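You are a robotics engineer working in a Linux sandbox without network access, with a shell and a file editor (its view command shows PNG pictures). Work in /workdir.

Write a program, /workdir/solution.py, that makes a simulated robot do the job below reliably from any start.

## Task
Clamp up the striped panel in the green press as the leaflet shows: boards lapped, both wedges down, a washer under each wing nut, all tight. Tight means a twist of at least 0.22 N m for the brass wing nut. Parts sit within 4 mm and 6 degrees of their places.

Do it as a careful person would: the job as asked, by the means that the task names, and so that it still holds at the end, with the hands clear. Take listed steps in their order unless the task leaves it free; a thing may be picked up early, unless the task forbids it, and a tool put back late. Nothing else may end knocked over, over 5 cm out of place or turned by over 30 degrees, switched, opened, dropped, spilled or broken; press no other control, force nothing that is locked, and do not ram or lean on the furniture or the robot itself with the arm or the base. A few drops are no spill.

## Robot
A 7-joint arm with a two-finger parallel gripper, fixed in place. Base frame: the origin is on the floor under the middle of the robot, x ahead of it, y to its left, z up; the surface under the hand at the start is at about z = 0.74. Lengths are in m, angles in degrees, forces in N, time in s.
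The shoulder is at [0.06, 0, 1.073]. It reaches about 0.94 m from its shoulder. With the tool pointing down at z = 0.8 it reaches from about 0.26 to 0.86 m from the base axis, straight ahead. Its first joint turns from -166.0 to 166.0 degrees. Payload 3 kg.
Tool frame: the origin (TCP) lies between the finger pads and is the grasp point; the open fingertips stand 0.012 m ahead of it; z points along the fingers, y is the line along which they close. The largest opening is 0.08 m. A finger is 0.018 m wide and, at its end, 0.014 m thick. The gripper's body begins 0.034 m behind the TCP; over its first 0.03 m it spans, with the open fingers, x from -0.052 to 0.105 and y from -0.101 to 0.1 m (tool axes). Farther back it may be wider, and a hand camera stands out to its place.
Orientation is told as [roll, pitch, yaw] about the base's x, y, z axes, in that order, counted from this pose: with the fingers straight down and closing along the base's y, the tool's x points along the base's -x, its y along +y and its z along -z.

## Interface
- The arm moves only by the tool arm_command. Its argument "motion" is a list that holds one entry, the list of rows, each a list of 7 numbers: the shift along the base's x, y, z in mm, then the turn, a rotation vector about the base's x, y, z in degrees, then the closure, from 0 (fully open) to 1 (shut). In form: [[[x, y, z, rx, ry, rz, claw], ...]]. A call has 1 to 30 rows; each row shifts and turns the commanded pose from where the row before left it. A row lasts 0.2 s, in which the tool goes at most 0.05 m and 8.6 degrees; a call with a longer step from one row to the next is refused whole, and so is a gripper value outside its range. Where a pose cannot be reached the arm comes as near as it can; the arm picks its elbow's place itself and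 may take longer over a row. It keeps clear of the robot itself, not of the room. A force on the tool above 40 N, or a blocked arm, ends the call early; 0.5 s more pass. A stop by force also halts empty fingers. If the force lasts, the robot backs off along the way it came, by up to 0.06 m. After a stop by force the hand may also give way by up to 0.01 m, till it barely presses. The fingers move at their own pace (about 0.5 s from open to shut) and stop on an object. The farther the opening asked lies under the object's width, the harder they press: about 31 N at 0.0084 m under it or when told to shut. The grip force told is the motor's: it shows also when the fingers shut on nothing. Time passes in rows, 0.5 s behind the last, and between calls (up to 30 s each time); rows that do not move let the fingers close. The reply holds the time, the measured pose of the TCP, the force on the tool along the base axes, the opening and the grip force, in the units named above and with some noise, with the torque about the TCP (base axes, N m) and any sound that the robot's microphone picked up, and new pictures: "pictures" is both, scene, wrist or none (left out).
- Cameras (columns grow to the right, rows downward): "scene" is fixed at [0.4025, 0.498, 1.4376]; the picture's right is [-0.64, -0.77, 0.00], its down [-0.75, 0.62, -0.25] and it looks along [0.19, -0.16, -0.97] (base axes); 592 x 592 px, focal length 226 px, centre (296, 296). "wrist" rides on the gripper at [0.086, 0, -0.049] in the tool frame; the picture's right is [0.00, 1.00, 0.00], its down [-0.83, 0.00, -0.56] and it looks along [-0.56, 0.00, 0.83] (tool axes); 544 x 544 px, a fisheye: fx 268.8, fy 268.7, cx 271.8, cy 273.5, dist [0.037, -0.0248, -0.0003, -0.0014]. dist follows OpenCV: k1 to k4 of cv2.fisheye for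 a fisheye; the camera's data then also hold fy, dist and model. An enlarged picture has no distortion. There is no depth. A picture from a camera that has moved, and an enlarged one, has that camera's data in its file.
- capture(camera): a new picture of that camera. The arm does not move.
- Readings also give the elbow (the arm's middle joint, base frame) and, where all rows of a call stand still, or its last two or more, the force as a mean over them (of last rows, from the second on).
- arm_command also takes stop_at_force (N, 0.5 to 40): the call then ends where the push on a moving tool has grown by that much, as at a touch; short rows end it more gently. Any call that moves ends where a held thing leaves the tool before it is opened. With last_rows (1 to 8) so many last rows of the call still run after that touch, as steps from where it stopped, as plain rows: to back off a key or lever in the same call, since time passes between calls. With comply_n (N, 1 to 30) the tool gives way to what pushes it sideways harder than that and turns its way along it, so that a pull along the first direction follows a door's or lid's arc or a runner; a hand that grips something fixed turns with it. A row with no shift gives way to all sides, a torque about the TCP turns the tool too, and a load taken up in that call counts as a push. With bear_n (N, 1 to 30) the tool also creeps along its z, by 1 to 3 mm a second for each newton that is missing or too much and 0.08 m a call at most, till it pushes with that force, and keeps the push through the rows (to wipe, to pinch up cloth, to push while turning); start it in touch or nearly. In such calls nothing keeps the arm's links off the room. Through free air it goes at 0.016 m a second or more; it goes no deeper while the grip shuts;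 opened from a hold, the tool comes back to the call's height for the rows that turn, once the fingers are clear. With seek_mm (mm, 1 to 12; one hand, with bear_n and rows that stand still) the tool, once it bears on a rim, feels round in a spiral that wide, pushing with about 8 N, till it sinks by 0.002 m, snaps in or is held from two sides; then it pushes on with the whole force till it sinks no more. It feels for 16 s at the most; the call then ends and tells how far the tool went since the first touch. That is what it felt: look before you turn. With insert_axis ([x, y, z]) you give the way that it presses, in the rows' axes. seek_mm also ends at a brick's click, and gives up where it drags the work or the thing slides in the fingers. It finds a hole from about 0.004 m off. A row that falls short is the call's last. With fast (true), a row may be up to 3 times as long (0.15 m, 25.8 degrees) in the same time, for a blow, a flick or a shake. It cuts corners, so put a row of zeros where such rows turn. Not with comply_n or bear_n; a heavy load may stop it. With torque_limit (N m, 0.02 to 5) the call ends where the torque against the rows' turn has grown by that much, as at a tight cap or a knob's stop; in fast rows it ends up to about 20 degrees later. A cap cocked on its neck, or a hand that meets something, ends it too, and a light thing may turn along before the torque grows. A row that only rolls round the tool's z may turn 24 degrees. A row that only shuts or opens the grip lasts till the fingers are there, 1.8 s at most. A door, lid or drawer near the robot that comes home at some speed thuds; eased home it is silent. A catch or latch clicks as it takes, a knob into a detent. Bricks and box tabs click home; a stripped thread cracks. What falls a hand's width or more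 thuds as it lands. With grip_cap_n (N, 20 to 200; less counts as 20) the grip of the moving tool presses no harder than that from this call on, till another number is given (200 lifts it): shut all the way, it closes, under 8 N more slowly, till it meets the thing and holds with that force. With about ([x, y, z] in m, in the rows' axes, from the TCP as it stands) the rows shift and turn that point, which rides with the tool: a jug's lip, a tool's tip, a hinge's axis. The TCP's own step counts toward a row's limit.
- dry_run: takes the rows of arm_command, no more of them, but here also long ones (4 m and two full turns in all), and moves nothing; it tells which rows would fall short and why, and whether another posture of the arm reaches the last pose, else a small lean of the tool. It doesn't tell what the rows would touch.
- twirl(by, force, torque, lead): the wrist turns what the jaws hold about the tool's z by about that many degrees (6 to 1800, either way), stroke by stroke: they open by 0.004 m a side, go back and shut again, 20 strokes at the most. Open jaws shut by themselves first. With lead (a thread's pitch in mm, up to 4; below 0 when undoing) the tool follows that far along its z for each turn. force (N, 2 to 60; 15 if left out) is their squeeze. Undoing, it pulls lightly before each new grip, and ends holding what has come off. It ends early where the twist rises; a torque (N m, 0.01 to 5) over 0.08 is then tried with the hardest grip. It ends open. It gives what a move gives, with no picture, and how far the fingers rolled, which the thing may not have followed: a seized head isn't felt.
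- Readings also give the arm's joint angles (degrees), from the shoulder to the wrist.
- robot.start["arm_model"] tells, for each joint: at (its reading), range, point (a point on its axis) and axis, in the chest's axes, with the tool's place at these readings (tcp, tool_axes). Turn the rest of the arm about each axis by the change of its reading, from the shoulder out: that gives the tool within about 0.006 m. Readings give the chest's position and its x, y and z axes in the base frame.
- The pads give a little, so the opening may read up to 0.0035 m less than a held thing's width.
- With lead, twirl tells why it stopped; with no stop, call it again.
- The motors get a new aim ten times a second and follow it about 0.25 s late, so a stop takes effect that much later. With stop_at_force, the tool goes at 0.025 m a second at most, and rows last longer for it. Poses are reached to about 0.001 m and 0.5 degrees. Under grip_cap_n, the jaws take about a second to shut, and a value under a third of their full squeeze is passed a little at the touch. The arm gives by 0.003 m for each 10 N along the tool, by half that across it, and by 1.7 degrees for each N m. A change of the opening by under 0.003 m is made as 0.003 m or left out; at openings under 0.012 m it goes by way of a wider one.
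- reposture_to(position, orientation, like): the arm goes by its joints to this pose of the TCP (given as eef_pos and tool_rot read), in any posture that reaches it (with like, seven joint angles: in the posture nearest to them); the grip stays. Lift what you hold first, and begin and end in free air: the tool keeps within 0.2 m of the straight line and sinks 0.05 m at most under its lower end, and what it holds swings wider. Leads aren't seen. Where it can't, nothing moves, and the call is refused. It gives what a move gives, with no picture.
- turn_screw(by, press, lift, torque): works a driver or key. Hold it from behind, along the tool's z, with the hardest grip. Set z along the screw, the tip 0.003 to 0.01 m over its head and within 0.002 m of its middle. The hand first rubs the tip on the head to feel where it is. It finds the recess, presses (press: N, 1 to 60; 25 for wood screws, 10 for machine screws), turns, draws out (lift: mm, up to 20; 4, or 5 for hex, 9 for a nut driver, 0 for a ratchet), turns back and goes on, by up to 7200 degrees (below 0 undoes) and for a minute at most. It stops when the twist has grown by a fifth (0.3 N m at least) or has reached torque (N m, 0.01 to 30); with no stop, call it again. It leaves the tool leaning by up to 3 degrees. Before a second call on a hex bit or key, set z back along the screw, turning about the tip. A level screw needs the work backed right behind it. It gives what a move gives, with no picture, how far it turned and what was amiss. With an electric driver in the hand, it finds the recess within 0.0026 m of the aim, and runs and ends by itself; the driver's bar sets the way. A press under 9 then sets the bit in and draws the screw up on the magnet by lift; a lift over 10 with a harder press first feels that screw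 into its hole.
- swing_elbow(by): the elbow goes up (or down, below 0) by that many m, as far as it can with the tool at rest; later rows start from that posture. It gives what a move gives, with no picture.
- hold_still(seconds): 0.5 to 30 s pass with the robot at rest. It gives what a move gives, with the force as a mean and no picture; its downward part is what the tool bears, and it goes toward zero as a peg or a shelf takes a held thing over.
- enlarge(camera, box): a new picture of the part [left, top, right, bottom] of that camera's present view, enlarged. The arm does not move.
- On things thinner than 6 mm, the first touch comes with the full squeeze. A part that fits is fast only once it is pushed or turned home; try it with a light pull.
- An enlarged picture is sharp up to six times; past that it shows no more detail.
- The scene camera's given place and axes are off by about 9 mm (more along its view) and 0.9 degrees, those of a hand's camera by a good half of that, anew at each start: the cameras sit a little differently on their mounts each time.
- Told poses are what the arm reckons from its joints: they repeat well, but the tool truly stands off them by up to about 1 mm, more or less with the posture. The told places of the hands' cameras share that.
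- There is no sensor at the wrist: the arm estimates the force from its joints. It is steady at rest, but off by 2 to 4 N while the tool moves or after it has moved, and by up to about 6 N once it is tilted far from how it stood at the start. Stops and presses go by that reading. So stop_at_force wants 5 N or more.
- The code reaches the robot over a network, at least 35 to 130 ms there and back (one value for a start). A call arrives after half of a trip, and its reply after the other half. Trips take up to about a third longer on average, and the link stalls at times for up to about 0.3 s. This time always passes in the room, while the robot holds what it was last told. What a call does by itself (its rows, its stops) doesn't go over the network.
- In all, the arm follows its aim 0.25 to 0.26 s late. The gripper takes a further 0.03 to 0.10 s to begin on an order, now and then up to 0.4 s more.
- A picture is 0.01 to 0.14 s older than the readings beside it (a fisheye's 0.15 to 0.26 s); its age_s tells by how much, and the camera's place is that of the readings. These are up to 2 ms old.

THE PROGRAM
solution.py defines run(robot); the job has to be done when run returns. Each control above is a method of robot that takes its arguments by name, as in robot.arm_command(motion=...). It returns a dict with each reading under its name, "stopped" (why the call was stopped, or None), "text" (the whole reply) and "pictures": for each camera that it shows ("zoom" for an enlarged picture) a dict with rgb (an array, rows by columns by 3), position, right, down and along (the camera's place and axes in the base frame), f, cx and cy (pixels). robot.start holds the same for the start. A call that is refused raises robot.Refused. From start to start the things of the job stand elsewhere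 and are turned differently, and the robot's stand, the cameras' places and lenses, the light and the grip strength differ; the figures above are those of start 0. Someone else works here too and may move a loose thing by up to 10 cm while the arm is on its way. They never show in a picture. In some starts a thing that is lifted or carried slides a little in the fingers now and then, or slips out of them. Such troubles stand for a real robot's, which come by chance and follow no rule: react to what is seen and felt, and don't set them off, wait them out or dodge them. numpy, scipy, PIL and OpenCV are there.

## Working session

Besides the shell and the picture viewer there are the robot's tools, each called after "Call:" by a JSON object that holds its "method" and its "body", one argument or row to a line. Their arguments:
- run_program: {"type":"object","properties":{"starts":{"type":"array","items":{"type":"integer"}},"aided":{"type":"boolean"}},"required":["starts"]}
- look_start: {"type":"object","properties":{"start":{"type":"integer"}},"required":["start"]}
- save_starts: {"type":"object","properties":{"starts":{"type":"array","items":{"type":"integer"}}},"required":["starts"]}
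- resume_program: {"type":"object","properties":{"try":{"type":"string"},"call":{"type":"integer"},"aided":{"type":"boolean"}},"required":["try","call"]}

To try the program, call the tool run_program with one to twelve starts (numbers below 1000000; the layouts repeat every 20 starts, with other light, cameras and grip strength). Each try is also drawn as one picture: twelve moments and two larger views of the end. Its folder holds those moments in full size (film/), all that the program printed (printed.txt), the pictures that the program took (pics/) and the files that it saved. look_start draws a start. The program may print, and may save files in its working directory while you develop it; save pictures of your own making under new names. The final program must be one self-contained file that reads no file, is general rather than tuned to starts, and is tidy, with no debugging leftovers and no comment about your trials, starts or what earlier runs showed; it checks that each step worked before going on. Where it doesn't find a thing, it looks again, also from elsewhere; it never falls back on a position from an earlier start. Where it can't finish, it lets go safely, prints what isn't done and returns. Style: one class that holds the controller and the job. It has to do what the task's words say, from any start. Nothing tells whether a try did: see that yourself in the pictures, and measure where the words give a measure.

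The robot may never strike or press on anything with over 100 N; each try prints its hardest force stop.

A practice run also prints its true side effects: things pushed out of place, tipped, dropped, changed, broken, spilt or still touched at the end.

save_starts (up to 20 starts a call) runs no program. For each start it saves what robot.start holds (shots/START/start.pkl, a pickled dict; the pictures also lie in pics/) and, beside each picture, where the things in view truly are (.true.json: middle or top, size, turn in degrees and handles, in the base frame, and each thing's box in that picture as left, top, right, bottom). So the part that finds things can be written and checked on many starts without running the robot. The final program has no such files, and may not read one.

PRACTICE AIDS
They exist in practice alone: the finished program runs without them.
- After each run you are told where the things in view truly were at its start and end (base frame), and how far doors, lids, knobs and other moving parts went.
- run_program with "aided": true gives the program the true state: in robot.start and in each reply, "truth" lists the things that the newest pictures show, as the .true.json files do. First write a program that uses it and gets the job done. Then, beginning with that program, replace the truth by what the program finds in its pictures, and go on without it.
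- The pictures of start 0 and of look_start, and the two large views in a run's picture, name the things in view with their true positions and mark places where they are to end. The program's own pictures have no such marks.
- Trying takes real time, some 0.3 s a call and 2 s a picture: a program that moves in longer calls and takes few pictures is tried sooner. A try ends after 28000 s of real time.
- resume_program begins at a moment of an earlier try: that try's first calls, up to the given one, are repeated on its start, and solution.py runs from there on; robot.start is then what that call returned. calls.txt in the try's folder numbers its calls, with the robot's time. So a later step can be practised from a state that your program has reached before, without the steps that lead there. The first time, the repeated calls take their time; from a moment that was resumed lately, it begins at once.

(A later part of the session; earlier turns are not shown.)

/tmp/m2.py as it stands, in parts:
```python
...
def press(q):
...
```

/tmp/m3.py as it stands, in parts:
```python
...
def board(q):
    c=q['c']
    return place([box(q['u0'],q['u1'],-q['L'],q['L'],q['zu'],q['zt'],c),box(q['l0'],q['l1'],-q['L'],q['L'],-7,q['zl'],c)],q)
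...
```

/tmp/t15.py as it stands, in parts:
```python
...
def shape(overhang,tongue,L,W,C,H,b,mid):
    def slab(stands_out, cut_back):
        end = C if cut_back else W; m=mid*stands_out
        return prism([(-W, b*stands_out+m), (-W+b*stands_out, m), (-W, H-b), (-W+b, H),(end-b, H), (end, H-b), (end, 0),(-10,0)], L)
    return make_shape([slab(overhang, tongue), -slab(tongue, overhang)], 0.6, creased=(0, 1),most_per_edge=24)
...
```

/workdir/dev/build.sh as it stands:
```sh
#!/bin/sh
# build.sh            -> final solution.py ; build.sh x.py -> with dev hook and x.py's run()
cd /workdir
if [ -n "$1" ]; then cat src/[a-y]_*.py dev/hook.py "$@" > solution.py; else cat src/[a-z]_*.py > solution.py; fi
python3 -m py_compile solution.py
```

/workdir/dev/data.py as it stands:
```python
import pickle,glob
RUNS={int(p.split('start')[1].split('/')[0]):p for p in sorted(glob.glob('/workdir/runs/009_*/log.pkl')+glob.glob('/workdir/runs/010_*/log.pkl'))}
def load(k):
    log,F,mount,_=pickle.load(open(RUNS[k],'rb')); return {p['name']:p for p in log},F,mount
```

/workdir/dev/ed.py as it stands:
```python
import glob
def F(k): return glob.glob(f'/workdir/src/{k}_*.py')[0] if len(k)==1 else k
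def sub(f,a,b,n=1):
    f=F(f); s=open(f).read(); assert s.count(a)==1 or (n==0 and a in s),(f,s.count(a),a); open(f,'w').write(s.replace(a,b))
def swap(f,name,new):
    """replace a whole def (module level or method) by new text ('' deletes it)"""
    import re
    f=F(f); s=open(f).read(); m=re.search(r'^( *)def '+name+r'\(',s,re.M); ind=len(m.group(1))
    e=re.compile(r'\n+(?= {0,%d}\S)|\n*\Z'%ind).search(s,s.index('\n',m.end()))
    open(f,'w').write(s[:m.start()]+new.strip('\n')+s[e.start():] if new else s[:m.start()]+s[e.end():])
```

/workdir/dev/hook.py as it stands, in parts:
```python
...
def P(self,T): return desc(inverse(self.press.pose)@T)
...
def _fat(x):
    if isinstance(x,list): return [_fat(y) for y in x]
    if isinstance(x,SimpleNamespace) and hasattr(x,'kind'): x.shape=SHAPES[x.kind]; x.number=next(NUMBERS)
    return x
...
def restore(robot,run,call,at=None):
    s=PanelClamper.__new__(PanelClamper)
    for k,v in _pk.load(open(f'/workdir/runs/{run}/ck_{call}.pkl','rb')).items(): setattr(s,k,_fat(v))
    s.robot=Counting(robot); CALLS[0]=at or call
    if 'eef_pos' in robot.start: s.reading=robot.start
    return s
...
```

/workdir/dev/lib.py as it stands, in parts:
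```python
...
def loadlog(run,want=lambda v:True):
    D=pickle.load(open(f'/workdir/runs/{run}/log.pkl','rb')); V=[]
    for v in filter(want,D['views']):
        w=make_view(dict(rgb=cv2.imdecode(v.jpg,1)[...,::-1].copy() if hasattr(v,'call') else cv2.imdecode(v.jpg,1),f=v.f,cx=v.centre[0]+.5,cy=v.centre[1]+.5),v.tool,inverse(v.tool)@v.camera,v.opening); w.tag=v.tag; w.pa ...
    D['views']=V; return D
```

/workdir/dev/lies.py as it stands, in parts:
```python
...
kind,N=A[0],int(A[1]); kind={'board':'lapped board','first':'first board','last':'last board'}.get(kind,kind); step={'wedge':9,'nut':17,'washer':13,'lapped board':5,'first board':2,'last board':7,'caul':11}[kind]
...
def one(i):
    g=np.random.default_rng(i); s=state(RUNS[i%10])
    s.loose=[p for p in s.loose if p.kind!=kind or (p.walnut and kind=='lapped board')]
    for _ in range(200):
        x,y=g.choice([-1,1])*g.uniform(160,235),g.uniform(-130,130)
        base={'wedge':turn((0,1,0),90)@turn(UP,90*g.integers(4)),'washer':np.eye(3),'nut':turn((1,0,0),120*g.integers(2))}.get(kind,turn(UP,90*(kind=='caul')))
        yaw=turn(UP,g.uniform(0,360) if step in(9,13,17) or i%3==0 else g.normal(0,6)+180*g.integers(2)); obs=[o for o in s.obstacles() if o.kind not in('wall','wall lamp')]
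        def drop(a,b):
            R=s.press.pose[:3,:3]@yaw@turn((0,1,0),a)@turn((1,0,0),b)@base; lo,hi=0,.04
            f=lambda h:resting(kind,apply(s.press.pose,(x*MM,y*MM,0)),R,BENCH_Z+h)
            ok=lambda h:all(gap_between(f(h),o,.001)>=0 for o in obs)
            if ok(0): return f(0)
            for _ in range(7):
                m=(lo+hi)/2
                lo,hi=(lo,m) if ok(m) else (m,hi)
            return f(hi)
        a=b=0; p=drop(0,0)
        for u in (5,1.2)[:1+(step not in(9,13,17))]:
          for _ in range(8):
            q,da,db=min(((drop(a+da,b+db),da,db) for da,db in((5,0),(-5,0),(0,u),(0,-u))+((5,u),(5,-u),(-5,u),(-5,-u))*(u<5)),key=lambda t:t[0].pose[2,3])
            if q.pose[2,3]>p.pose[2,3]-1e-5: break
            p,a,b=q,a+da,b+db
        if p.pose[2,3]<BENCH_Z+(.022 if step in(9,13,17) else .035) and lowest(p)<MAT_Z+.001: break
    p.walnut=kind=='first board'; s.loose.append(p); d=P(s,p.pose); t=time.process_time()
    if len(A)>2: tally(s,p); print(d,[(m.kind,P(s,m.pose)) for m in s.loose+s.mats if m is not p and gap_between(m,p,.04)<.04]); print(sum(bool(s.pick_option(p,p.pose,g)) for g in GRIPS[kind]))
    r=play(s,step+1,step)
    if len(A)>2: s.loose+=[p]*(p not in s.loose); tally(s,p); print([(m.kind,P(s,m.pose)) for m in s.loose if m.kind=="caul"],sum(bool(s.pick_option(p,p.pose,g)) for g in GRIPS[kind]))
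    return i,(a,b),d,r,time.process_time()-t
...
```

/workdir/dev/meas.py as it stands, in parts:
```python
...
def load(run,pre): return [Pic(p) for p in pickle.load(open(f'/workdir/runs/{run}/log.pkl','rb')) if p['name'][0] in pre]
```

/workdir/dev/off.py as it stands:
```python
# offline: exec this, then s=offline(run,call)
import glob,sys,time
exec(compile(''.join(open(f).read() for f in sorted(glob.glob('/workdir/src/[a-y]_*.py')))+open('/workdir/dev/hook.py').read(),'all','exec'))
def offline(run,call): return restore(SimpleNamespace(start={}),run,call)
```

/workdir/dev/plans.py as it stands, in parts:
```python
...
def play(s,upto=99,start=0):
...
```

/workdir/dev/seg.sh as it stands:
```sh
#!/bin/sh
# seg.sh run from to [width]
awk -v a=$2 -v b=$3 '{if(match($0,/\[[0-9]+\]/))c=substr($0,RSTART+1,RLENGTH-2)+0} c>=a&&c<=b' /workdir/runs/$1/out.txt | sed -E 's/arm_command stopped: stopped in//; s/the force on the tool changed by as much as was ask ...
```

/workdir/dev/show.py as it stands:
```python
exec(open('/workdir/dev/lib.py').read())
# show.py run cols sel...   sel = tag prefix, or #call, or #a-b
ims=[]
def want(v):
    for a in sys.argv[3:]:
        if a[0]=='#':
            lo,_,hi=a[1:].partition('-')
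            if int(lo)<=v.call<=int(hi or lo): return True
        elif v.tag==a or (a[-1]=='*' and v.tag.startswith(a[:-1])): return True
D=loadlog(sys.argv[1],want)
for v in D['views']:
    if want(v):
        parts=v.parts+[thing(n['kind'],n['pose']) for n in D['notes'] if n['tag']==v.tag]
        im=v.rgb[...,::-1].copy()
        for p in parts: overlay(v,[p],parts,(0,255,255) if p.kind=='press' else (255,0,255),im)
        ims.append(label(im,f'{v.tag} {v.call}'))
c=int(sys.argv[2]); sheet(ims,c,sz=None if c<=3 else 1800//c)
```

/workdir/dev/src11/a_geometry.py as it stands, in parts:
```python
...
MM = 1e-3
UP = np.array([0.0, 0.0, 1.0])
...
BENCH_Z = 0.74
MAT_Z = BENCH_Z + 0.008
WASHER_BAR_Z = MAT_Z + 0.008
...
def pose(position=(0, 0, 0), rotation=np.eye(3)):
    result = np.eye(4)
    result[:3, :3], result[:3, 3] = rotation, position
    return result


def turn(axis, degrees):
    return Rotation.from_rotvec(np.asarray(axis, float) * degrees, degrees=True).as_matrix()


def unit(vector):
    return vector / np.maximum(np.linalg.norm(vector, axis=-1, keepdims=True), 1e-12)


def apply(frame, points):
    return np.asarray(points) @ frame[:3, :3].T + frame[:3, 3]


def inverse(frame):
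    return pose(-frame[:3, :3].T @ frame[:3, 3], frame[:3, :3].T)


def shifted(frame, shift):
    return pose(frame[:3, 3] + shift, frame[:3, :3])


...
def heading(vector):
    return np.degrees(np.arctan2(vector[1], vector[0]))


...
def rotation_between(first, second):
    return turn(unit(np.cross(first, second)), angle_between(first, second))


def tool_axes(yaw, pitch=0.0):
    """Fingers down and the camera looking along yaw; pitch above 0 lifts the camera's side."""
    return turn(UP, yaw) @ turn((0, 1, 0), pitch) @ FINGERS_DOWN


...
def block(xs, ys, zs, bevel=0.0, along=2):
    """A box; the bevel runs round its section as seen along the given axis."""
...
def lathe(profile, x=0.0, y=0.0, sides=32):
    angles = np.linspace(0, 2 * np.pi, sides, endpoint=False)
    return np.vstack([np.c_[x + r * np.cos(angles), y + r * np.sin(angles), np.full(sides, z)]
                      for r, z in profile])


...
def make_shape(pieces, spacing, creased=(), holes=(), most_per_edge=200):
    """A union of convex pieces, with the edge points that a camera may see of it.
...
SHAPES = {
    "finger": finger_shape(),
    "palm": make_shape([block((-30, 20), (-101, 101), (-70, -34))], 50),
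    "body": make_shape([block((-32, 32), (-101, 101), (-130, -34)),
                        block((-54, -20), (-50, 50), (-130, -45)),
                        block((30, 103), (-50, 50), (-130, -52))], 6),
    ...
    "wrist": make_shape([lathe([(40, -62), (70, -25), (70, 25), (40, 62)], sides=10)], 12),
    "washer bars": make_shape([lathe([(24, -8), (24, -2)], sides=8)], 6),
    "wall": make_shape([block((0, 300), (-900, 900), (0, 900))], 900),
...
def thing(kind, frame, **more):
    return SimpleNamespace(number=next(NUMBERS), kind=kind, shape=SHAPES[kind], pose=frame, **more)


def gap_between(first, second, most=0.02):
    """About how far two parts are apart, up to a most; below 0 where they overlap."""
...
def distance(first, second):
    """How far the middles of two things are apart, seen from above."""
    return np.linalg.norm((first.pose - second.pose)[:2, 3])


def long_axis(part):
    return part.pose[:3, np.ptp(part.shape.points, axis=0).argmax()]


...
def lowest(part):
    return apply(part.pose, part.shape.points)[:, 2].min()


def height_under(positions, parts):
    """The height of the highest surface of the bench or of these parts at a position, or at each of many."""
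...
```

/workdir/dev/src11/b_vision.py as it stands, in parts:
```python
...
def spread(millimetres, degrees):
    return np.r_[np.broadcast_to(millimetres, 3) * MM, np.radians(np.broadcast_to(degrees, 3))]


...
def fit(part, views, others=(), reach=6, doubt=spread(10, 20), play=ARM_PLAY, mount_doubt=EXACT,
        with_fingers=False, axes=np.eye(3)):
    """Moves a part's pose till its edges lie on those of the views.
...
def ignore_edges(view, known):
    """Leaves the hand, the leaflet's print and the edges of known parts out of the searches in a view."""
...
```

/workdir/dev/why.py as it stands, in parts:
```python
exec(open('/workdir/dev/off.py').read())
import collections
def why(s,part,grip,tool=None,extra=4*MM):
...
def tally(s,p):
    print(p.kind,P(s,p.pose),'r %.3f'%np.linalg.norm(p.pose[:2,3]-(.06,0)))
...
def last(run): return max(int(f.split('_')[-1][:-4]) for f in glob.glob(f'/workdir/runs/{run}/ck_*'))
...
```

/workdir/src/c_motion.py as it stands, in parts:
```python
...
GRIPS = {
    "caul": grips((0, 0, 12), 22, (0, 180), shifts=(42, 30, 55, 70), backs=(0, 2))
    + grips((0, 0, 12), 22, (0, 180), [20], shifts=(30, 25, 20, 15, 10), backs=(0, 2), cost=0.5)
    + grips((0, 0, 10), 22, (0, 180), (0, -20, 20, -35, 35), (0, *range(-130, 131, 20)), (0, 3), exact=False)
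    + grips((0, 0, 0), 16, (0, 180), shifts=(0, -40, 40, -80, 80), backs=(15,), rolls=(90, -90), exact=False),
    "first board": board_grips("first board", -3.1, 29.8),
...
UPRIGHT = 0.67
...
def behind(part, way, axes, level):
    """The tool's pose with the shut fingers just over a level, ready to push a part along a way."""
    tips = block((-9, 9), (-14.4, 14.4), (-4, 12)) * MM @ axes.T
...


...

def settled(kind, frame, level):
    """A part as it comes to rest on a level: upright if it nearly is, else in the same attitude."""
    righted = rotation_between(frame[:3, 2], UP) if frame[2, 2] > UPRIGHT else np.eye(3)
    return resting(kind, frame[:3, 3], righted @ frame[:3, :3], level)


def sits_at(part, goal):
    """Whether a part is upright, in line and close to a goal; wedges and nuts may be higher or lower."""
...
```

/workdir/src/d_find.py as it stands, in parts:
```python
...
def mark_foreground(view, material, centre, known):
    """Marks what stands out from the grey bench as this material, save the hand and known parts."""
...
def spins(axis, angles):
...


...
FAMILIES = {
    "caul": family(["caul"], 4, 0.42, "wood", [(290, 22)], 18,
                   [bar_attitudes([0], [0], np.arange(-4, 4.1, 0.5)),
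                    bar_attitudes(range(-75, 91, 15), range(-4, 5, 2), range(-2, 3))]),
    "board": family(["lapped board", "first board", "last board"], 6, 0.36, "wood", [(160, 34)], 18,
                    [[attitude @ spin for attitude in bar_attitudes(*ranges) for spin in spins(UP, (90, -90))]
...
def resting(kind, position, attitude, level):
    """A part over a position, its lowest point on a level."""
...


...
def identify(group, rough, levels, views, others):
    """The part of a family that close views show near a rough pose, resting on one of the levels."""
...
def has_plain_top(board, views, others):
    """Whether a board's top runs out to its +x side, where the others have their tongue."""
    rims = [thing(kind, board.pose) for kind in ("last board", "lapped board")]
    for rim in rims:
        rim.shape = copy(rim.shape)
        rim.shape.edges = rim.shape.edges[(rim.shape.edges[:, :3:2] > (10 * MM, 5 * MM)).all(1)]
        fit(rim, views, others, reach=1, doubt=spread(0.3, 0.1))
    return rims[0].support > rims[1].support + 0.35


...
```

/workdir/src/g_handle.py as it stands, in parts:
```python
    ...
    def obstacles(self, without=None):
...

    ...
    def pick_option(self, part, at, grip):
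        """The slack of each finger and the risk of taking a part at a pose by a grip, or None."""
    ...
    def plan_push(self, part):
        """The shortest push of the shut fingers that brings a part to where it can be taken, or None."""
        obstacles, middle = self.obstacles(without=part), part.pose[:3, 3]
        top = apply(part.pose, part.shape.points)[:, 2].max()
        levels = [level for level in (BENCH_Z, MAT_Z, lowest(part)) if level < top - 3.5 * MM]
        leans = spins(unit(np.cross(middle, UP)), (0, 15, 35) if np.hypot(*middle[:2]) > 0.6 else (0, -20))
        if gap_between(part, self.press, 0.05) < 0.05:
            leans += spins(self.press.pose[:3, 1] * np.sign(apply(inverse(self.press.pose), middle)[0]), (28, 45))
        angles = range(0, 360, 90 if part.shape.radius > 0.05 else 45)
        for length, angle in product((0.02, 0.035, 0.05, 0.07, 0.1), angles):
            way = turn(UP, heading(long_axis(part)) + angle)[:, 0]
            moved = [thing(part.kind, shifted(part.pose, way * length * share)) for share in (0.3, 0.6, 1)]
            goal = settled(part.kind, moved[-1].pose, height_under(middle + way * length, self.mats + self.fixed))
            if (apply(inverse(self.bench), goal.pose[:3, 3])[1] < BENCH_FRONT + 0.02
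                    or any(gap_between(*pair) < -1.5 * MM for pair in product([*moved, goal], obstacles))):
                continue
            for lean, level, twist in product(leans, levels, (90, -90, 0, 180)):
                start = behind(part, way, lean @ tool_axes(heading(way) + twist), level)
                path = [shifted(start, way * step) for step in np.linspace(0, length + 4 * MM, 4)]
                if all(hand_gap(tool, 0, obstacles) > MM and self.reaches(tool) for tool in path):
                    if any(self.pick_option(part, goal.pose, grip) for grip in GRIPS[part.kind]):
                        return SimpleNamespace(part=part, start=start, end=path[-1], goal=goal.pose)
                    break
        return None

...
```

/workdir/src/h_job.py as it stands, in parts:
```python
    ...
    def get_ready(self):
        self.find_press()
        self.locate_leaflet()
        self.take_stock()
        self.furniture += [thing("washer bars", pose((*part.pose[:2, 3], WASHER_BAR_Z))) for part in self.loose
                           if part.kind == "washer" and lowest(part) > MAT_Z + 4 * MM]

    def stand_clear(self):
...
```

View /tmp/a.png

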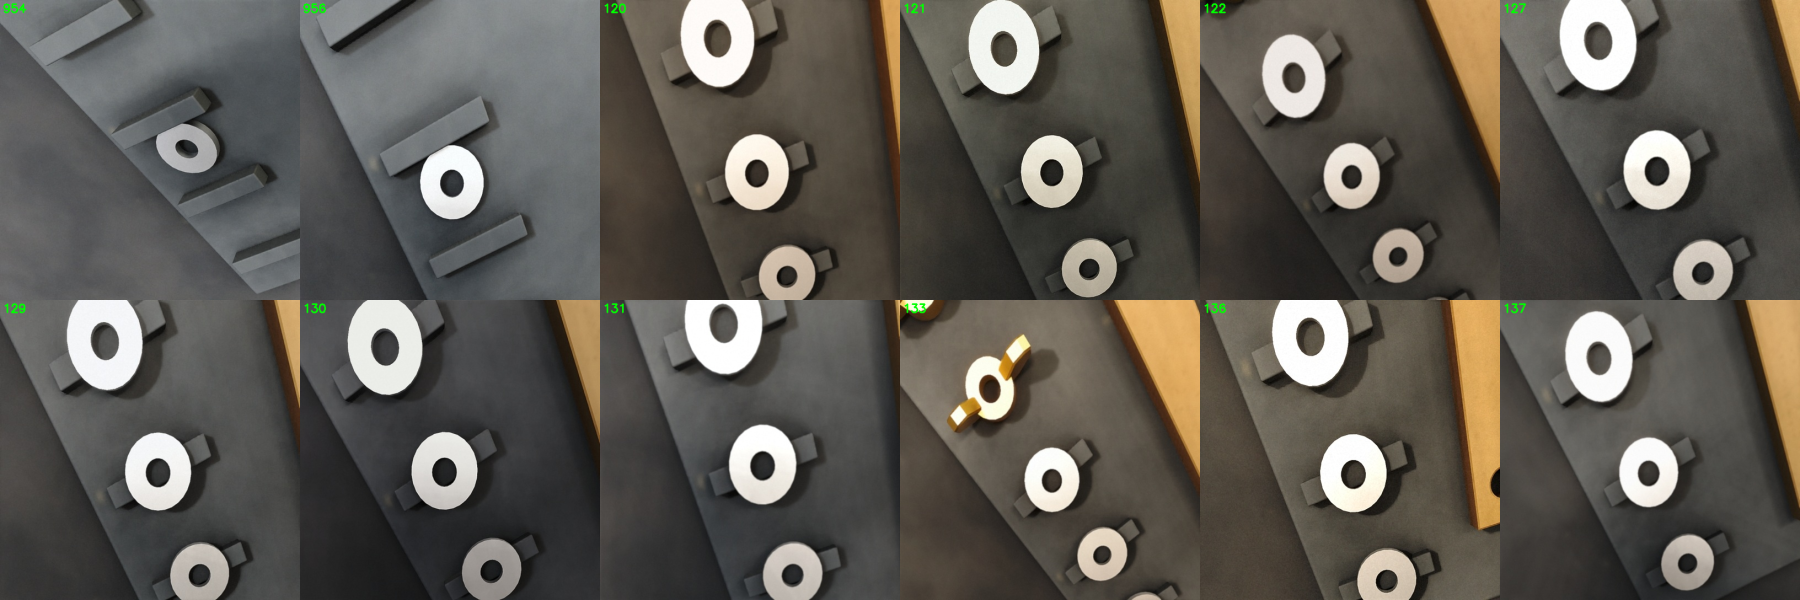

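```bash
cd /workdir && python3 - <<'E'
exec(open('/workdir/dev/ed.py').read())
sub('a','''"washer bars": make_shape([lathe([(24, -8), (24, -2)], sides=8)], 6),''','''"washer bar": make_shape([block((-21, 21), (-4.5, 4.5), (-8, -2))], 3),''')
sub('f','"washer bars"','"washer bar"')
sub('h','''        self.furniture += [thing("washer bars", pose((*part.pose[:2, 3], WASHER_BAR_Z))) for part in self.loose
                           if part.kind == "washer" and lowest(part) > MAT_Z + 4 * MM]
''','''        self.furniture += [thing("washer bar", pose((*part.pose[:2, 3], WASHER_BAR_Z), mat.pose[:3, :3]))
                           for part, mat in product(self.loose, self.mats)
                           if part.kind == "washer" and lowest(part) > MAT_Z + 4 * MM and distance(part, mat) < 0.25]
''')
sub('dev/hook.py',"x.shape=SHAPES[x.kind];","x.kind=x.kind.replace('bars','bar'); x.shape=SHAPES[x.kind];")
sub('dev/off.py',"def offline(run,call): return restore(SimpleNamespace(start={}),run,call)","""def offline(run,call):
    s=restore(SimpleNamespace(start={}),run,call)
    for b in s.furniture:
        if b.kind=='washer bar': b.pose[:3,:3]=min(s.mats,key=lambda m:distance(m,b)).pose[:3,:3]
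    return s""")
sub('dev/lies.py',"    s.loose=[p for p in s.loose if p.kind!=kind or","""    BARS=os.environ.get('BARS'); bars=[b for b in s.furniture if b.kind=='washer bar']
    if BARS: s.loose=[p for p in s.loose if p.kind!=kind]
    else: s.loose=[p for p in s.loose if p.kind!=kind or""")
sub('dev/lies.py',"        base={","        if BARS: x,y=apply(inverse(s.press.pose),bars[g.integers(len(bars))].pose[:3,3])[:2]*1e3+g.uniform(-30,30,2)\n        base={")
sub('dev/lies.py',"obs=[o for o in s.obstacles()","obs=[thing(o.kind,shifted(o.pose,UP*.002)) for o in bars]+[o for o in s.obstacles()")
E
cat > /tmp/w2.py <<'E'
import sys; sys.argv=sys.argv[:1]
exec(open('/workdir/dev/plans.py').read())
for r in ('041_start9','041_start1','041_start7'):
  s=offline(r,last(r)); n=len(s.placed); p=s.wanted; s.loose.append(p); t=time.process_time(); tally(s,p); print([(m.kind,P(s,m.pose)) for m in s.loose+s.furniture if m is not p and gap_between(m,p,.06)<.06]); print(r,play(s,n+1,n),time.process_time()-t)
E
python3 /tmp/w2.py; time BARS=1 python3 dev/lies.py washer 40; time BARS=1 python3 dev/lies.py nut 30
```

```text
washer [407.14  66.83 -10.06] [ 0.   0.1 79.3] r 0.600
  exact {'finger/mat': 15, 'finger/washer bar': 9}
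  other {'ok': 2, 'finger/mat': 63, 'finger/washer bar': 51, 'body/nut': 1, 'reach2': 1, 'reach': 2}
[('mat', '[309.52  -7.13 -11.77] [ 0.   0.  -0.8]'), ('washer bar', '[406.71  51.46  -3.77] [ 0.   0.  -0.8]'), ('washer bar', '[407.38  90.72  -3.76] [ 0.   0.  -0.8]'), ('washer bar', '[406.42  11.73  -3.78] [ 0.   0.  -0.8]'), ('washer bar', '[407.41 130.53  -3.75] [ 0.   0.  -0.8]')]
041_start9 w[c8 r2.7 l15 t0 d2]2r2.2 2.178498167
washer [167.31  52.18 -17.79] [ 0.1  0.1 84.1] r 0.459
  exact {'finger/press': 14, 'finger/bench': 9, 'finger/mat': 1}
  other {'finger/press': 87, 'finger/bench': 29, 'finger/mat': 4}
[('mat', '[321.02 -24.78 -11.69] [ 0.1  0.  -0.8]')]
041_start1 w:THERE IS NO WA 1.243258746
nut [ 168.34 -100.24   -9.91] [  89.6  -20.4 -137.1] r 0.293
  exact {'lean': 12}
  other {'lean': 1840, 'finger/bench': 793, 'finger/press': 67, 'finger/mat': 94}
[('mat', '[308.22  -4.19 -11.26] [ 0.  -0.   1.6]')]
041_start7 n:THERE IS NO WA 4.572416456000001
Counter({(0, 0, False): 27, (1, 0, False): 13}) 3.753502051
0 (10, -30) [408.65 111.75  -1.84] [  90.    10.  -141.6] n[push [50. -6.]][c15 r3.4 l51 t6 d0] 10.909061620000001
2 (5, 0) [400.03  54.13   0.86] [120.    5.   67.6] n[push [-18.  -8.]][c30 r3.1 l30 t36 d4] 14.797490357000001
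10 (15, -25) [453.49 110.82  -1.4 ] [95.  15.  81.4] n:THERE IS NO WA 2.3005841790000012
13 (15, -5) [421.44  95.83   2.8 ] [ 115.   15. -139.] n[push [-50.   4.]][c64 r2.6 l10 t114 d2][c23 r3.8 l49 t28 d0] 10.250461743000002
23 (15, -5) [410.32  90.84   2.19] [115.   15.   72.6] n:THERE IS NO WA 2.079113829999997
26 (15, -25) [418.71  34.77  -1.42] [  95.    15.  -131.6] n:THERE IS NO WA 6.646241771999996
Counter({(1, 0, False): 16, (0, 0, False): 6, (0, 0, True): 3, (1, 1, False): 2, (2, 0, False): 2, (2, 1, False): 1}) 15.559027357000002
real	0m27.059s
user	0m49.215s
sys	0m1.009s

real	1m28.459s
user	2m33.152s
sys	0m5.025s
```

```bash
cd /workdir && cat > dev/pushwhy.py <<'E'
def pushwhy(self,part):
    obstacles, middle = self.obstacles(without=part), part.pose[:3, 3]
    top = apply(part.pose, part.shape.points)[:, 2].max()
    levels = [level for level in (BENCH_Z, MAT_Z, lowest(part)) if level < top - 3.5 * MM]; print(levels,top)
    leans = spins(unit(np.cross(middle, UP)), (0, 15, 35) if np.hypot(*middle[:2]) > 0.6 else (0, -20))
    if gap_between(part, self.press, 0.05) < 0.05:
        leans += spins(self.press.pose[:3, 1] * np.sign(apply(inverse(self.press.pose), middle)[0]), (28, 45))
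    for length, angle in product((0.02, 0.05, 0.07,.1), range(0, 360, 90 if part.shape.radius > 0.05 else 45)):
        way = turn(UP, heading(long_axis(part)) + angle)[:, 0]; w=(self.press.pose[:3,:3].T@way*length*1e3)[:2].round()
        moved = [thing(part.kind, shifted(part.pose, way * length * share)) for share in (0.3, 0.6, 1)]
        goal = settled(part.kind, moved[-1].pose, height_under(middle + way * length, self.mats + self.fixed))
        if any(gap_between(*pair) < -1.5 * MM for pair in product([*moved, goal], obstacles)): continue
        C=collections.Counter()
        for lean, level, twist in product(leans, levels, (90, -90, 0, 180)):
            start = behind(part, way, lean @ tool_axes(heading(way) + twist), level)
            r=[why(self,part,SimpleNamespace(width=0),shifted(start, way * step),0) for step in np.linspace(0, length + 4 * MM, 4)]
            C[next((x for x in r if x!='ok'),'ok')]+=1
        print(w,dict(C),any(self.pick_option(part, goal.pose, grip) for grip in GRIPS[part.kind]))
E
cat > /tmp/w3.py <<'E'
import sys; sys.argv=sys.argv[:1]
exec(open('/workdir/dev/plans.py').read()); exec(open('/workdir/dev/pushwhy.py').read())
for r in ('041_start1','041_start7'):
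  s=offline(r,last(r)); p=s.wanted; s.loose.append(p); pushwhy(s,p)
E
python3 /tmp/w3.py
```

```text
[0.74, np.float64(0.7397292399898093)] 0.7438082619713858
[ 2. 20.] {'finger/press': 32} False
[ 13. -16.] {'finger/press': 32} True
[16. 13.] {'finger/press': 32} True
[ 5. 50.] {'finger/press': 32} True
[ 7. 70.] {'finger/press': 32} True
[10. 99.] {'finger/press': 32} True
[0.74, 0.748, np.float64(0.7398582180509399)] 0.7590201104714001
[ -1. -20.] {'body/press': 12, 'finger/mat': 4, 'finger/press': 24, 'body/nut': 4, 'ok': 1, 'body/bench': 3} False
[-37. -34.] {'finger/mat': 32, 'body/press': 8, 'reach': 1, 'finger/press': 1, 'reach2': 1, 'body/nut': 1, 'body/bench': 4} False
[ -2. -50.] {'body/press': 12, 'finger/mat': 4, 'finger/press': 24, 'body/nut': 4, 'ok': 1, 'body/bench': 3} False
[ -3. -70.] {'body/press': 12, 'finger/mat': 4, 'finger/press': 24, 'body/nut': 4, 'ok': 1, 'body/bench': 3} False
[-73. -68.] {'finger/mat': 32, 'body/press': 8, 'reach': 1, 'reach2': 2, 'body/nut': 1, 'body/bench': 4} False
[  -4. -100.] {'body/press': 12, 'finger/mat': 4, 'finger/press': 24, 'body/nut': 4, 'ok': 1, 'body/bench': 3} False
```

```bash
cd /workdir && python3 - <<'E'
exec(open('/workdir/dev/ed.py').read())
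swap('c','settled','''
def settled(kind, frame, level):
    """A part as it comes to rest on a level: upright if it nearly is, else on the side that is lowest."""
    tops = [(0, 0.87, -0.5), (0, -0.87, -0.5), -UP] if kind == "nut" else [*np.eye(3), *-np.eye(3)]
    top = UP if frame[2, 2] > UPRIGHT else max(tops, key=frame[2, :3].dot)
    return resting(kind, frame[:3, 3], rotation_between(frame[:3, :3] @ top, UP) @ frame[:3, :3], level)
''')
sub('g','''        angles = range(0, 360, 90 if part.shape.radius > 0.05 else 45)
        for length, angle in product((0.02, 0.035, 0.05, 0.07, 0.1), angles):
            way = turn(UP, heading(long_axis(part)) + angle)[:, 0]
''','''        angles = [*heading(long_axis(part)) + np.arange(0, 360, 90 if part.shape.radius > 0.05 else 45),
                  *self.facing + np.arange(0, 360, 90)]
        for length, angle in product((0.02, 0.035, 0.05, 0.07, 0.1), angles):
            way = turn(UP, angle)[:, 0]
''')
E
python3 /tmp/w2.py | grep ^041; time BARS=1 python3 dev/lies.py nut 30;  python3 dev/lies.py nut 40; python3 dev/lies.py wedge 40
```

```text
041_start9 w[c8 r2.7 l15 t0 d2]2r2.2 2.057705073
041_start1 w:THERE IS NO WA 1.7058745119999998
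041_start7 n:THERE IS NO WA 8.122179888
0 (10, -30) [408.65 111.75  -1.84] [  90.    10.  -141.6] n[push [-20.   2.]][c25 r2.6 l42 t42 d0] 7.697410019
2 (5, 0) [400.03  54.13   0.86] [120.    5.   67.6] n[push [-18.  -8.]][c22 r2.2 l33 t30 d5] 6.749681118000002
10 (15, -25) [453.49 110.82  -1.4 ] [95.  15.  81.4] n[push [35. -5.]][c58 r0.0 l0 t120 d0][c23 r1.9 l27 t36 d5] 9.983665423999998
13 (15, -5) [421.44  95.83   2.8 ] [ 115.   15. -139.] n[push [-35.   2.]][c23 r2.7 l45 t36 d0] 9.868975592999998
23 (15, -5) [410.32  90.84   2.19] [115.   15.   72.6] n:THERE IS NO WA 2.4967919779999974
26 (15, -25) [418.71  34.77  -1.42] [  95.    15.  -131.6] n[push [50.  3.]][c27 r3.3 l39 t42 d0] 4.274628565999997
Counter({(1, 0, False): 16, (0, 0, False): 6, (1, 1, False): 4, (2, 0, False): 2, (2, 1, False): 1, (0, 0, True): 1}) 10.581391111999999
2 (0, 0) [182.41  81.69 -14.32] [   0.    0. -144.] n[push [ 3. 20.]][c13 r3.8 l50 t0 d0] 10.107048368000001
3 (5, -30) [177.77  78.32  -9.73] [90.   5.  33.9] n:THERE IS NO WA 11.408754924999997
4 (-5, -15) [198.35 123.82  -1.81] [ 105.    -5.  -141.4] n[push [16. 12.]][c59 r1.9 l21 t120 d2][c21 r2.9 l51 t30 d0] 17.662296788000006
6 (0, -15) [-185.74  -34.04   -2.12] [105.   -0.   -4.5] n[push [ -6. -70.]][c21 r3.9 l57 t26 d1] 11.111916027
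10 (5, -10) [175.58  85.4   -8.89] [ 110.     5.  -175.4] n[push [-2. 20.]][c61 r2.5 l33 t120 d0][c23 r2.9 l51 t34 d3] 11.807124303000002
11 (5, 0) [-197.44   26.38   -7.51] [120.    5.   53.3] n:THERE IS NO WA 14.322731124999997
27 (5, -30) [-183.53  -98.49   -9.94] [ 90.    5.  -24.8] n[push [ 32. -15.]][c24 r2.7 l45 t38 d1] 10.428923619999992
28 (-5, -30) [226.37  69.08  -2.19] [90.  -5.  18.1] n[push [ -9. -18.]][c26 r2.7 l15 t44 d6] 19.388317560000004
38 (0, 0) [-178.73   57.29  -14.32] [  0.    0.  -24.3] n[push [ 0. 70.]][c7 r1.7 l18 t0 d0] 20.94527586000001
Counter({(1, 0, False): 22, (0, 0, False): 7, (1, 1, False): 5, (0, 0, True): 2, (2, 1, False): 2, (2, 0, False): 2}) 20.94527586000001
17 (0, 0) [172.08  15.01  -8.18] [-90.    0.  -12.6] w[push [  0. 100.]][c20 r2.1 l25 t4 d6] 10.750210181
38 (10, -5) [ 170.13 -110.87   -3.59] [100.    4.9 -27.9] w[c8 r0.0 l0 t0 d0][push [-17. -31.]][c64 r1.6 l15 t90 d0][c7 r0.5 l15 t0 d3] 26.522677145000017
Counter({(1, 0, False): 30, (2, 0, False): 8, (1, 1, False): 1, (3, 1, False): 1}) 26.794210917
real	1m15.842s
user	2m16.764s
sys	0m5.872s
```

```bash
cd /workdir && sed -i 's/range(0, 360, 90 if part.shape.radius > 0.05 else 45))/self.facing+np.arange(0,360,90))/; s/heading(long_axis(part)) + angle/angle/' dev/pushwhy.py && python3 /tmp/w3.py
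```

```text
[0.74, np.float64(0.7397292399898093)] 0.7438082619713858
[ 0. 20.] {'body/press': 8, 'finger/press': 24} False
[ -0. -20.] {'body/press': 8, 'finger/press': 24} False
[ 0. 50.] {'body/press': 8, 'finger/press': 24} True
[ -0. -50.] {'body/press': 8, 'finger/press': 24} False
[ 0. 70.] {'body/press': 8, 'finger/press': 24} True
[ -0. -70.] {'body/press': 8, 'finger/press': 24} False
[  0. 100.] {'body/press': 8, 'finger/press': 24} True
[  -0. -100.] {'body/press': 8, 'finger/press': 24} False
[0.74, 0.748, np.float64(0.7398582180509399)] 0.7590201104714001
[  0. -20.] {'body/press': 12, 'finger/press': 30, 'body/nut': 2, 'ok': 1, 'body/bench': 3} False
[  0. -50.] {'body/press': 12, 'finger/press': 30, 'body/nut': 2, 'ok': 1, 'body/bench': 3} False
[  0. -70.] {'body/press': 12, 'finger/press': 30, 'body/nut': 2, 'ok': 1, 'body/bench': 3} False
[   0. -100.] {'body/press': 12, 'finger/press': 30, 'body/nut': 2, 'ok': 1, 'body/bench': 3} False
```

```bash
cd /workdir && python3 - <<'E'
exec(open('/workdir/dev/ed.py').read())
sub('g','''            for lean, level, twist in product(leans, levels, (90, -90, 0, 180)):
                start = behind(part, way, lean @ tool_axes(heading(way) + twist), level)
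''','''            for left, lean, level, twist in product((0, 4 * MM, -4 * MM), leans, levels, (90, -90, 0, 180)):
                start = shifted(behind(part, way, lean @ tool_axes(angle + twist), level), left * np.cross(UP, way))
''')
E
python3 /tmp/w2.py | grep ^041; python3 dev/lies.py nut 40 | tail -1; sh dev/seg.sh 041_start3 290 420 150 | grep -v "press moved" | head -30; python3 dev/show.py 041_start3 3 board23
```

```text
041_start9 w[c8 r2.7 l15 t0 d2]2r2.2 1.9460319359999998
041_start1 w[push [ 0. 35.]][c9 r3.4 l35 t0 d2]2r2.2 5.432706597999999
041_start7 n:THERE IS NO WA 9.797222034999999
Counter({(1, 0, False): 22, (0, 0, False): 7, (1, 1, False): 5, (0, 0, True): 2, (2, 1, False): 2, (2, 0, False): 2}) 21.262992845000014
 [290] insert [-23.45 -7.41 44.55] [179.9 1.1 -90.2] [-0.1 -0.3 1.4] Tz -0.09 open 28.7
 [293] placed lapped board [-20.38 0.22 23.16] [0.4 0.1 -0.3] sup 0.61 
== call 293 t=440 cpu=48 real=1064 lapped board
 plan lapped board [-433.91 70.47 -5.15] [1. 19.9 -179.1] grip [-3.1 -8. 14.2] [180. 0. -90.] slack 5.0 drop 7.0 risk 1.5 cost 2.9 to [10.54 -0. 23.3 
 [297] again [0.49 0.3 -0.14] rot 0.2 sup 0.72
 [302] row 6: the held thing left the tool; the commanded pose is [0.5107, 0.5374, 0.8782] [-0.3, -2.0, 1.1] [0.33, -0.02, -0.02] 0.0
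 [302] extra: {'heard': 'thud'}
A try with the lapped board failed: the arm was stopped on its way: stopped in row 6: the held thing left the tool; the commanded pose is now the meas
[325] board23 last board [-448.56 72.02 -12.41] [-0.4 1.3 173.8] sup 0.62 
[343] board24 last board [-344.72 -54.14 -4.29] [0.1 0.2 87.6] sup 0.81 
[349] board25 lapped board W [-335.78 73.67 -4.55] [0.3 0.2 -2.4] sup 0.61 
[355] board26 last board [-448.42 72.01 -12.31] [-0.4 1.5 173.8] sup 0.61 
[379] board27 lapped board W [-335.88 73.69 -4.62] [0.3 0.1 -2.4] sup 0.62 
[385] board28 last board [-344.81 -54.11 -4.26] [0.1 0.4 87.6] sup 0.81 
[391] board29 last board [-448.44 72.15 -12.29] [-0.4 1.4 173.8] sup 0.60 
```

View /tmp/a.png

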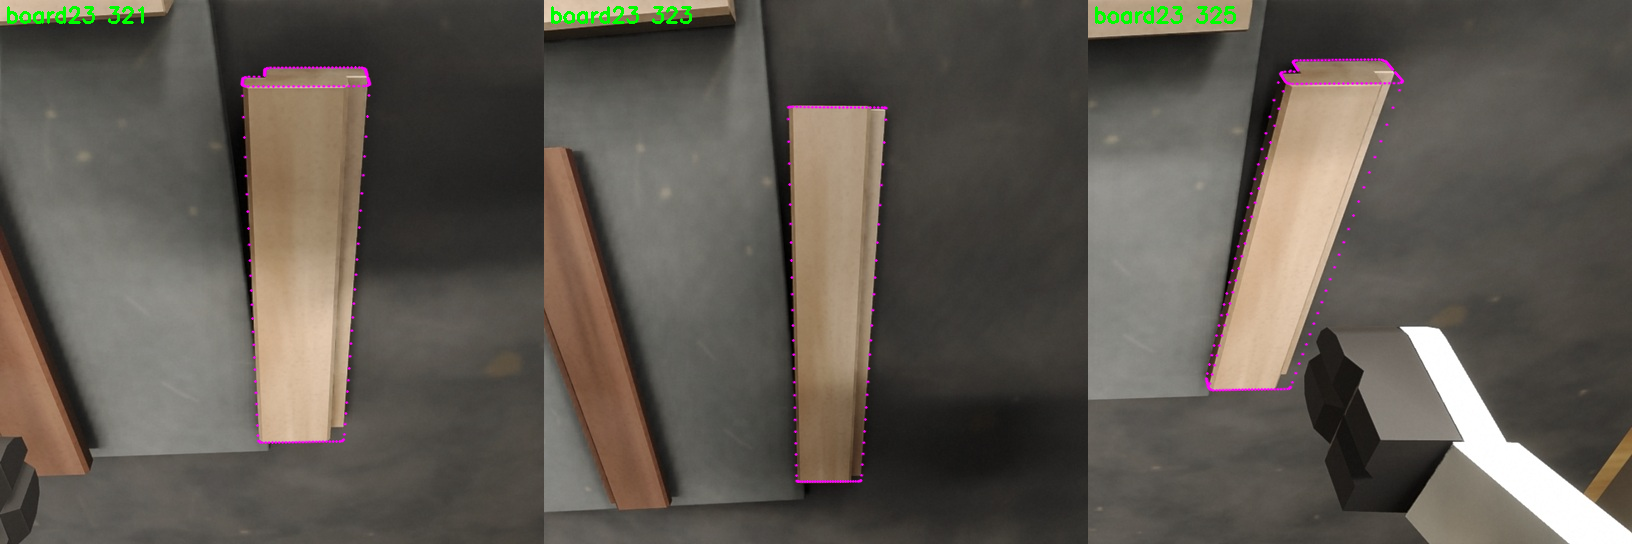

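```bash
cd /workdir && cat > dev/tell.py <<'E'
exec(open('/workdir/dev/lib.py').read())
cv2.setNumThreads(1)
from multiprocessing import Pool
import os,re
def rims(board,views,others):
    rims = [thing(kind, board.pose) for kind in ("last board", "lapped board")]
    for rim in rims:
        rim.shape = copy(rim.shape)
        rim.shape.edges = rim.shape.edges[(rim.shape.edges[:, :3:2] > (10 * MM, 5 * MM)).all(1)]
        fit(rim, views, others, reach=1, doubt=spread(0.3, 0.1))
    return [r.support for r in rims]
def one(run):
    D=loadlog(run,lambda v:v.tag.startswith('board')); out=[]
    for n in D['notes']:
        V=[v for v in D['views'] if v.tag==n['tag']][:3]
        if not V or n['support']<.3: continue
        others=[thing(*o) for o in n['others']]
        for v in V: mark_foreground(v,'wood',n['rough'][:3,3],others); ignore_edges(v,others[:1])
        p=identify(FAMILIES['board'],n['rough'],n['levels'],V,others)
        var=[thing("lapped board", p.pose @ pose(rotation=spin)) for spin in spins(UP, (0, 180))]
        for v in var: fit(v,V,others,reach=3)
        var.sort(key=lambda v:-v.support)
        out.append((run,n['tag'],n['kind'],n['walnut'],p.kind,p.support,[v.support for v in var],rims(var[0],V,others),rims(var[1],V,others),var[0].pose[:3,0]@n['pose'][:3,0]))
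    return out
with Pool(2) as P:
    R=sum(P.map(one,[os.path.basename(r) for a in sys.argv[1:] for r in sorted(glob.glob('/workdir/runs/'+a))]),[])
pickle.dump(R,open('/tmp/tell.pkl','wb'))
E
time python3 dev/tell.py '037_*' '039_*' '041_*'; cat > /tmp/t.py <<'E'
import pickle,numpy as np
np.set_printoptions(precision=2,suppress=True)
R=pickle.load(open('/tmp/tell.pkl','rb'))
def sh(r): print(*r[:5],'%.2f'%r[5],*map(np.array,r[6:9]),'%.0f'%r[9])
L=[r for r in R if r[2]!='last board']
print(len(L),'least margins')
for r in sorted(L,key=lambda r:r[6][0]-r[6][1])[:8]: sh(r)
print('most plain of non-last')
for r in sorted(L,key=lambda r:r[7][1]-r[7][0])[:4]: sh(r)
L=[r for r in R if r[2]=='last board']; print(len(L),'last')
for r in sorted(L,key=lambda r:min(r[7][0]-r[7][1],r[8][0]-r[8][1]))[:8]: sh(r)
E
python3 /tmp/t.py
```

```text
262 least margins
039_start137 board20 lapped board False last board 0.53 [0.52 0.4 ] [0.38 0.32] [0.82 0.04] 1
039_start131 board21 lapped board False last board 0.53 [0.5  0.37] [0.38 0.36] [0.64 0.05] 1
037_start116 board23 lapped board False lapped board 0.52 [0.52 0.39] [0.34 0.67] [0.87 0.04] 1
041_start14 board4 first board True first board 0.47 [0.43 0.29] [0.17 0.38] [0.71 0.04] 1
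041_start14 board23 first board True first board 0.45 [0.4  0.26] [0.17 0.29] [0.52 0.02] 1
041_start14 board21 first board True last board 0.55 [0.5  0.35] [0.32 0.33] [0.72 0.05] 1
039_start122 board22 first board True last board 0.48 [0.46 0.3 ] [0.26 0.39] [0.62 0.03] 1
039_start130 board9 lapped board False lapped board 0.62 [0.62 0.47] [0.25 0.91] [0.15 0.24] 1
most plain of non-last
039_start133 board9 lapped board False lapped board 0.69 [0.69 0.44] [0.57 0.27] [0.63 0.03] 1
041_start3 board32 lapped board False lapped board 0.69 [0.69 0.38] [0.6  0.33] [0.92 0.04] 1
039_start122 board7 lapped board False last board 0.54 [0.54 0.37] [0.32 0.12] [0.44 0.02] 1
039_start127 board8 lapped board False lapped board 0.65 [0.65 0.46] [0.56 0.43] [0.9  0.03] 1
71 last
037_start101 board79 last board False first board 0.25 [0.25 0.18] [0.   0.63] [0.01 0.03] -1
037_start104 board39 last board False last board 0.32 [0.31 0.23] [0.02 0.  ] [0.29 0.59] 1
037_start101 board75 last board False last board 0.30 [0.25 0.21] [0.  0.2] [0.62 0.  ] -1
037_start101 board33 last board False last board 0.39 [0.21 0.15] [0.54 0.  ] [0.01 0.11] 1
037_start101 board27 last board False last board 0.32 [0.28 0.23] [0.26 0.32] [0.02 0.02] -1
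037_start101 board71 last board False last board 0.32 [0.26 0.19] [0.28 0.32] [0.   0.02] -1
037_start104 board24 last board False last board 0.33 [0.28 0.21] [0.02 0.03] [0.02 0.01] 1
037_start101 board62 last board False last board 0.31 [0.25 0.2 ] [0.24 0.24] [0.04 0.  ] 1
real	7m35.009s
user	14m50.490s
sys	0m3.279s
```

```bash
cd /workdir && cat >> /tmp/t.py <<'E'
print('--')
L=[r for r in L if r[5]>.42]
for r in sorted(L,key=lambda r:min(r[7][0]-r[7][1],r[8][0]-r[8][1]))[:10]: sh(r)
print('max inner rim of last',np.sort([max(r[7][1],r[8][1]) for r in L])[-10:], 'variant margin',np.sort([r[6][0]-r[6][1] for r in L])[-10:])
print('min inner rim of others',np.sort([r[7][1] for r in R if r[2]!='last board'])[:10])
E
python3 /tmp/t.py | sed -n '/^--/,$p'
```

```text
--
041_start3 board29 last board False lapped board 0.65 [0.65 0.39] [0.58 0.23] [0.91 0.03] 1
041_start3 board23 last board False lapped board 0.66 [0.66 0.38] [0.57 0.23] [0.9  0.03] 1
041_start3 board26 last board False lapped board 0.65 [0.65 0.35] [0.58 0.21] [0.91 0.04] 1
039_start131 board5 last board False last board 0.72 [0.37 0.35] [0.71 0.03] [0.44 0.03] 1
039_start127 board5 last board False last board 0.73 [0.39 0.37] [0.84 0.04] [0.61 0.04] 1
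037_start104 board26 last board False last board 0.78 [0.51 0.43] [0.81 0.05] [0.64 0.05] 1
041_start0 board31 last board False last board 0.61 [0.35 0.32] [0.68 0.03] [0.63 0.03] 1
041_start15 board6 last board False last board 0.78 [0.46 0.38] [0.71 0.04] [0.64 0.04] 1
039_start133 board6 last board False last board 0.74 [0.43 0.37] [0.74 0.04] [0.65 0.04] 1
037_start101 board56 last board False last board 0.77 [0.46 0.4 ] [0.88 0.05] [0.65 0.03] 1
max inner rim of last [0.05 0.05 0.05 0.05 0.05 0.05 0.06 0.21 0.23 0.23] variant margin [0.07 0.08 0.08 0.08 0.08 0.09 0.1  0.27 0.28 0.3 ]
min inner rim of others [0.12 0.25 0.27 0.29 0.32 0.32 0.33 0.33 0.36 0.36]
```

```bash
cd /workdir && python3 - <<'E'
exec(open('/workdir/dev/ed.py').read())
sub('d','rims[0].support > rims[1].support + 0.35','rims[0].support > 4 * rims[1].support + 0.15')
E
cat dev/cross.py | head -30; cat dev/smoke.py; time python3 dev/plans.py 039_start120 039_start122 039_start130 037_start105 037_start108; sh dev/build.sh dev/smoke.py
```

```text
import sys; A=sys.argv[1:]; sys.argv=sys.argv[:1]
exec(open('/workdir/dev/plans.py').read())
from multiprocessing import Pool
L={}
for r in sorted(glob.glob('/workdir/runs/0[23][0-9]_*')):
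    r=os.path.basename(r)
    if r[:3] in('028','029','030','031','032','034','037','038','039','040'):
        try: s=stock(r)
        except Exception: continue
        if s and len(s.loose)==20 and not s.placed and len(s.mats)==2: L[int(r[9:])%20]=r
def fresh(k):
    s=stock(L[k])
    for a,v in dict(failed_picks=[],false_patches=[]).items(): setattr(s,a,v)
    if not any(f.kind=='wall lamp' for f in s.furniture): s.furniture.append(thing('wall lamp',s.bench))
    return s
def one(ij):
    i,j=ij; s,o=fresh(i),fresh(j); C=o.bench@inverse(s.bench)
    for p in s.loose+s.furniture+[s.press]: p.pose=C@p.pose
    s.bench,s.chest,s.arm=o.bench,o.chest,o.arm
    return i,j,play(s)
if __name__=='__main__':
  if not A:
    for k in sorted(L):
        s=fresh(k); sh=apply(s.chest,s.arm['point'][0]); R=collections.defaultdict(list)
        for p in s.loose: R[family_of(p.kind)].append(np.linalg.norm(p.pose[:2,3]-sh[:2]))
        print(k,L[k],(apply(inverse(s.bench),sh)*1e3).round(),' '.join('%s %.2f-%.2f'%(n,min(R[n]),max(R[n])) for n in FAMILIES))
  else:
    g=np.random.default_rng(int(A[1])); pairs=[(i,j) for i in L for j in L]; g.shuffle(pairs)
    with Pool(2) as pool:
        for i,j,r in pool.imap(one,[eval(a) for a in A[2:]] or pairs[:int(A[0])]):
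def run(robot):
    s=PanelClamper(Counting(robot)); LIMIT[0]=520; quietly(s,s.work)
20 c16 c16 f[c6 r0.8 l0 t0 d0]3 l7 l7 l7 l7 l7 w w c c w2 w2 w2 w2 n n n n 17s
22 c16 c16 f[c7 r0.8 l0 t0 d0]3 l7 l7 l7 l7 l7 w w c c w2 w2 w2 w2 n n n n[c4 r0.5 l14 t0 d0] 19s
30 c16 c16 f[c6 r0.8 l0 t0 d0]3 l7 l7 l[c13 r1.7 l5 t0 d13]7 l7 l7 w w c c w2 w2 w2 w2 n n n n 31s
05 c16 c16 f3 l7 l7 l[c7 r1.3 l1 t0 d0]7 l:NO LAPPED BOAR l3 w w c c w2 w2 w2 w2 n n n n 15s
08 c16 c16 f3 l7 l7 l[c6 r0.8 l0 t0 d0]7 l7 l7 w w c c[c9 r1.1 l0 t0 d0] w2 w2 w2 w2 n n n[c18 r1.9 l10 t20 d6] n[c59 r1.0 l1 t124 d0][c24 r1.7 l24 t40 d4] 33s
real	1m56.289s
user	1m52.624s
sys	0m2.340s
```

Call:
{"method": "run_program", "body": {
  "starts": [15]
}}

```text
start 15: the program ran to its end; ended at 367 s after 252 calls; force stops 0; side effects: none; picture: runs/042_start15/film.png
truly, at the start (base frame, m): walnut edge board middle [0.175, 0.647, 0.755], turned -52.0 degrees; pale lapped board middle [0.056, 0.798, 0.755], turned -52.0 degrees; walnut lapped board middle [-0.112, 0.67, 0.755], turned -145.0 degrees; pale lapped board middle [0.135, 0.698, 0.755], turned -52.0 degrees; walnut lapped board middle [0.096, 0.748, 0.755], turned -52.0 degrees; pale edge board middle [-0.007, 0.672, 0.755], turned 38.0 degrees; beech wedge middle [-0.003, 0.523, 0.774], turned 80.0 degrees; beech wedge middle [0.076, 0.492, 0.752], turned -53.0 degrees; oak caul middle [0.412, 0.273, 0.756], turned 37.0 degrees; thick washer middle [0.552, 0.121, 0.758], turned -53.0 degrees; oak caul middle [0.441, 0.235, 0.756], turned 37.0 degrees; thick washer middle [0.584, 0.145, 0.758], turned -53.0 degrees; oak caul middle [0.47, 0.197, 0.756], turned 37.0 degrees; thick washer middle [0.615, 0.169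, 0.758], turned -53.0 degrees; oak caul middle [0.499, 0.158, 0.756], turned 37.0 degrees; thick washer middle [0.647, 0.193, 0.758], turned -53.0 degrees
truly, at the end (base frame, m): walnut edge board middle [0.232, 0.508, 0.783], turned -52.0 degrees; pale lapped board middle [0.056, 0.798, 0.755], turned -52.0 degrees; walnut lapped board middle [-0.112, 0.67, 0.755], turned -145.0 degrees; pale lapped board middle [0.135, 0.698, 0.755], turned -52.0 degrees; walnut lapped board middle [0.096, 0.748, 0.755], turned -52.0 degrees; pale edge board middle [-0.007, 0.672, 0.755], turned 38.0 degrees; beech wedge middle [-0.003, 0.523, 0.774], turned 80.0 degrees; beech wedge middle [0.076, 0.492, 0.752], turned -53.0 degrees; oak caul middle [0.412, 0.273, 0.756], turned 37.0 degrees; thick washer middle [0.552, 0.121, 0.758], turned -53.0 degrees; oak caul middle [0.441, 0.235, 0.756], turned 37.0 degrees; thick washer middle [0.584, 0.145, 0.758], turned -53.0 degrees; oak caul middle [0.328, 0.476, 0.768], turned 128.0 degrees; thick washer middle [0.615, 0.169, 0.758], turned -53.0 degrees; oak caul middle [0.239, 0.408, 0.768], turned 128.0 degrees; thick washer middle [0.647, 0.193, 0.758], turned -53.0 degrees
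failed tries 1 | RuntimeError: watchdog | == call 252 t=367 cpu=46 real=520 end
```

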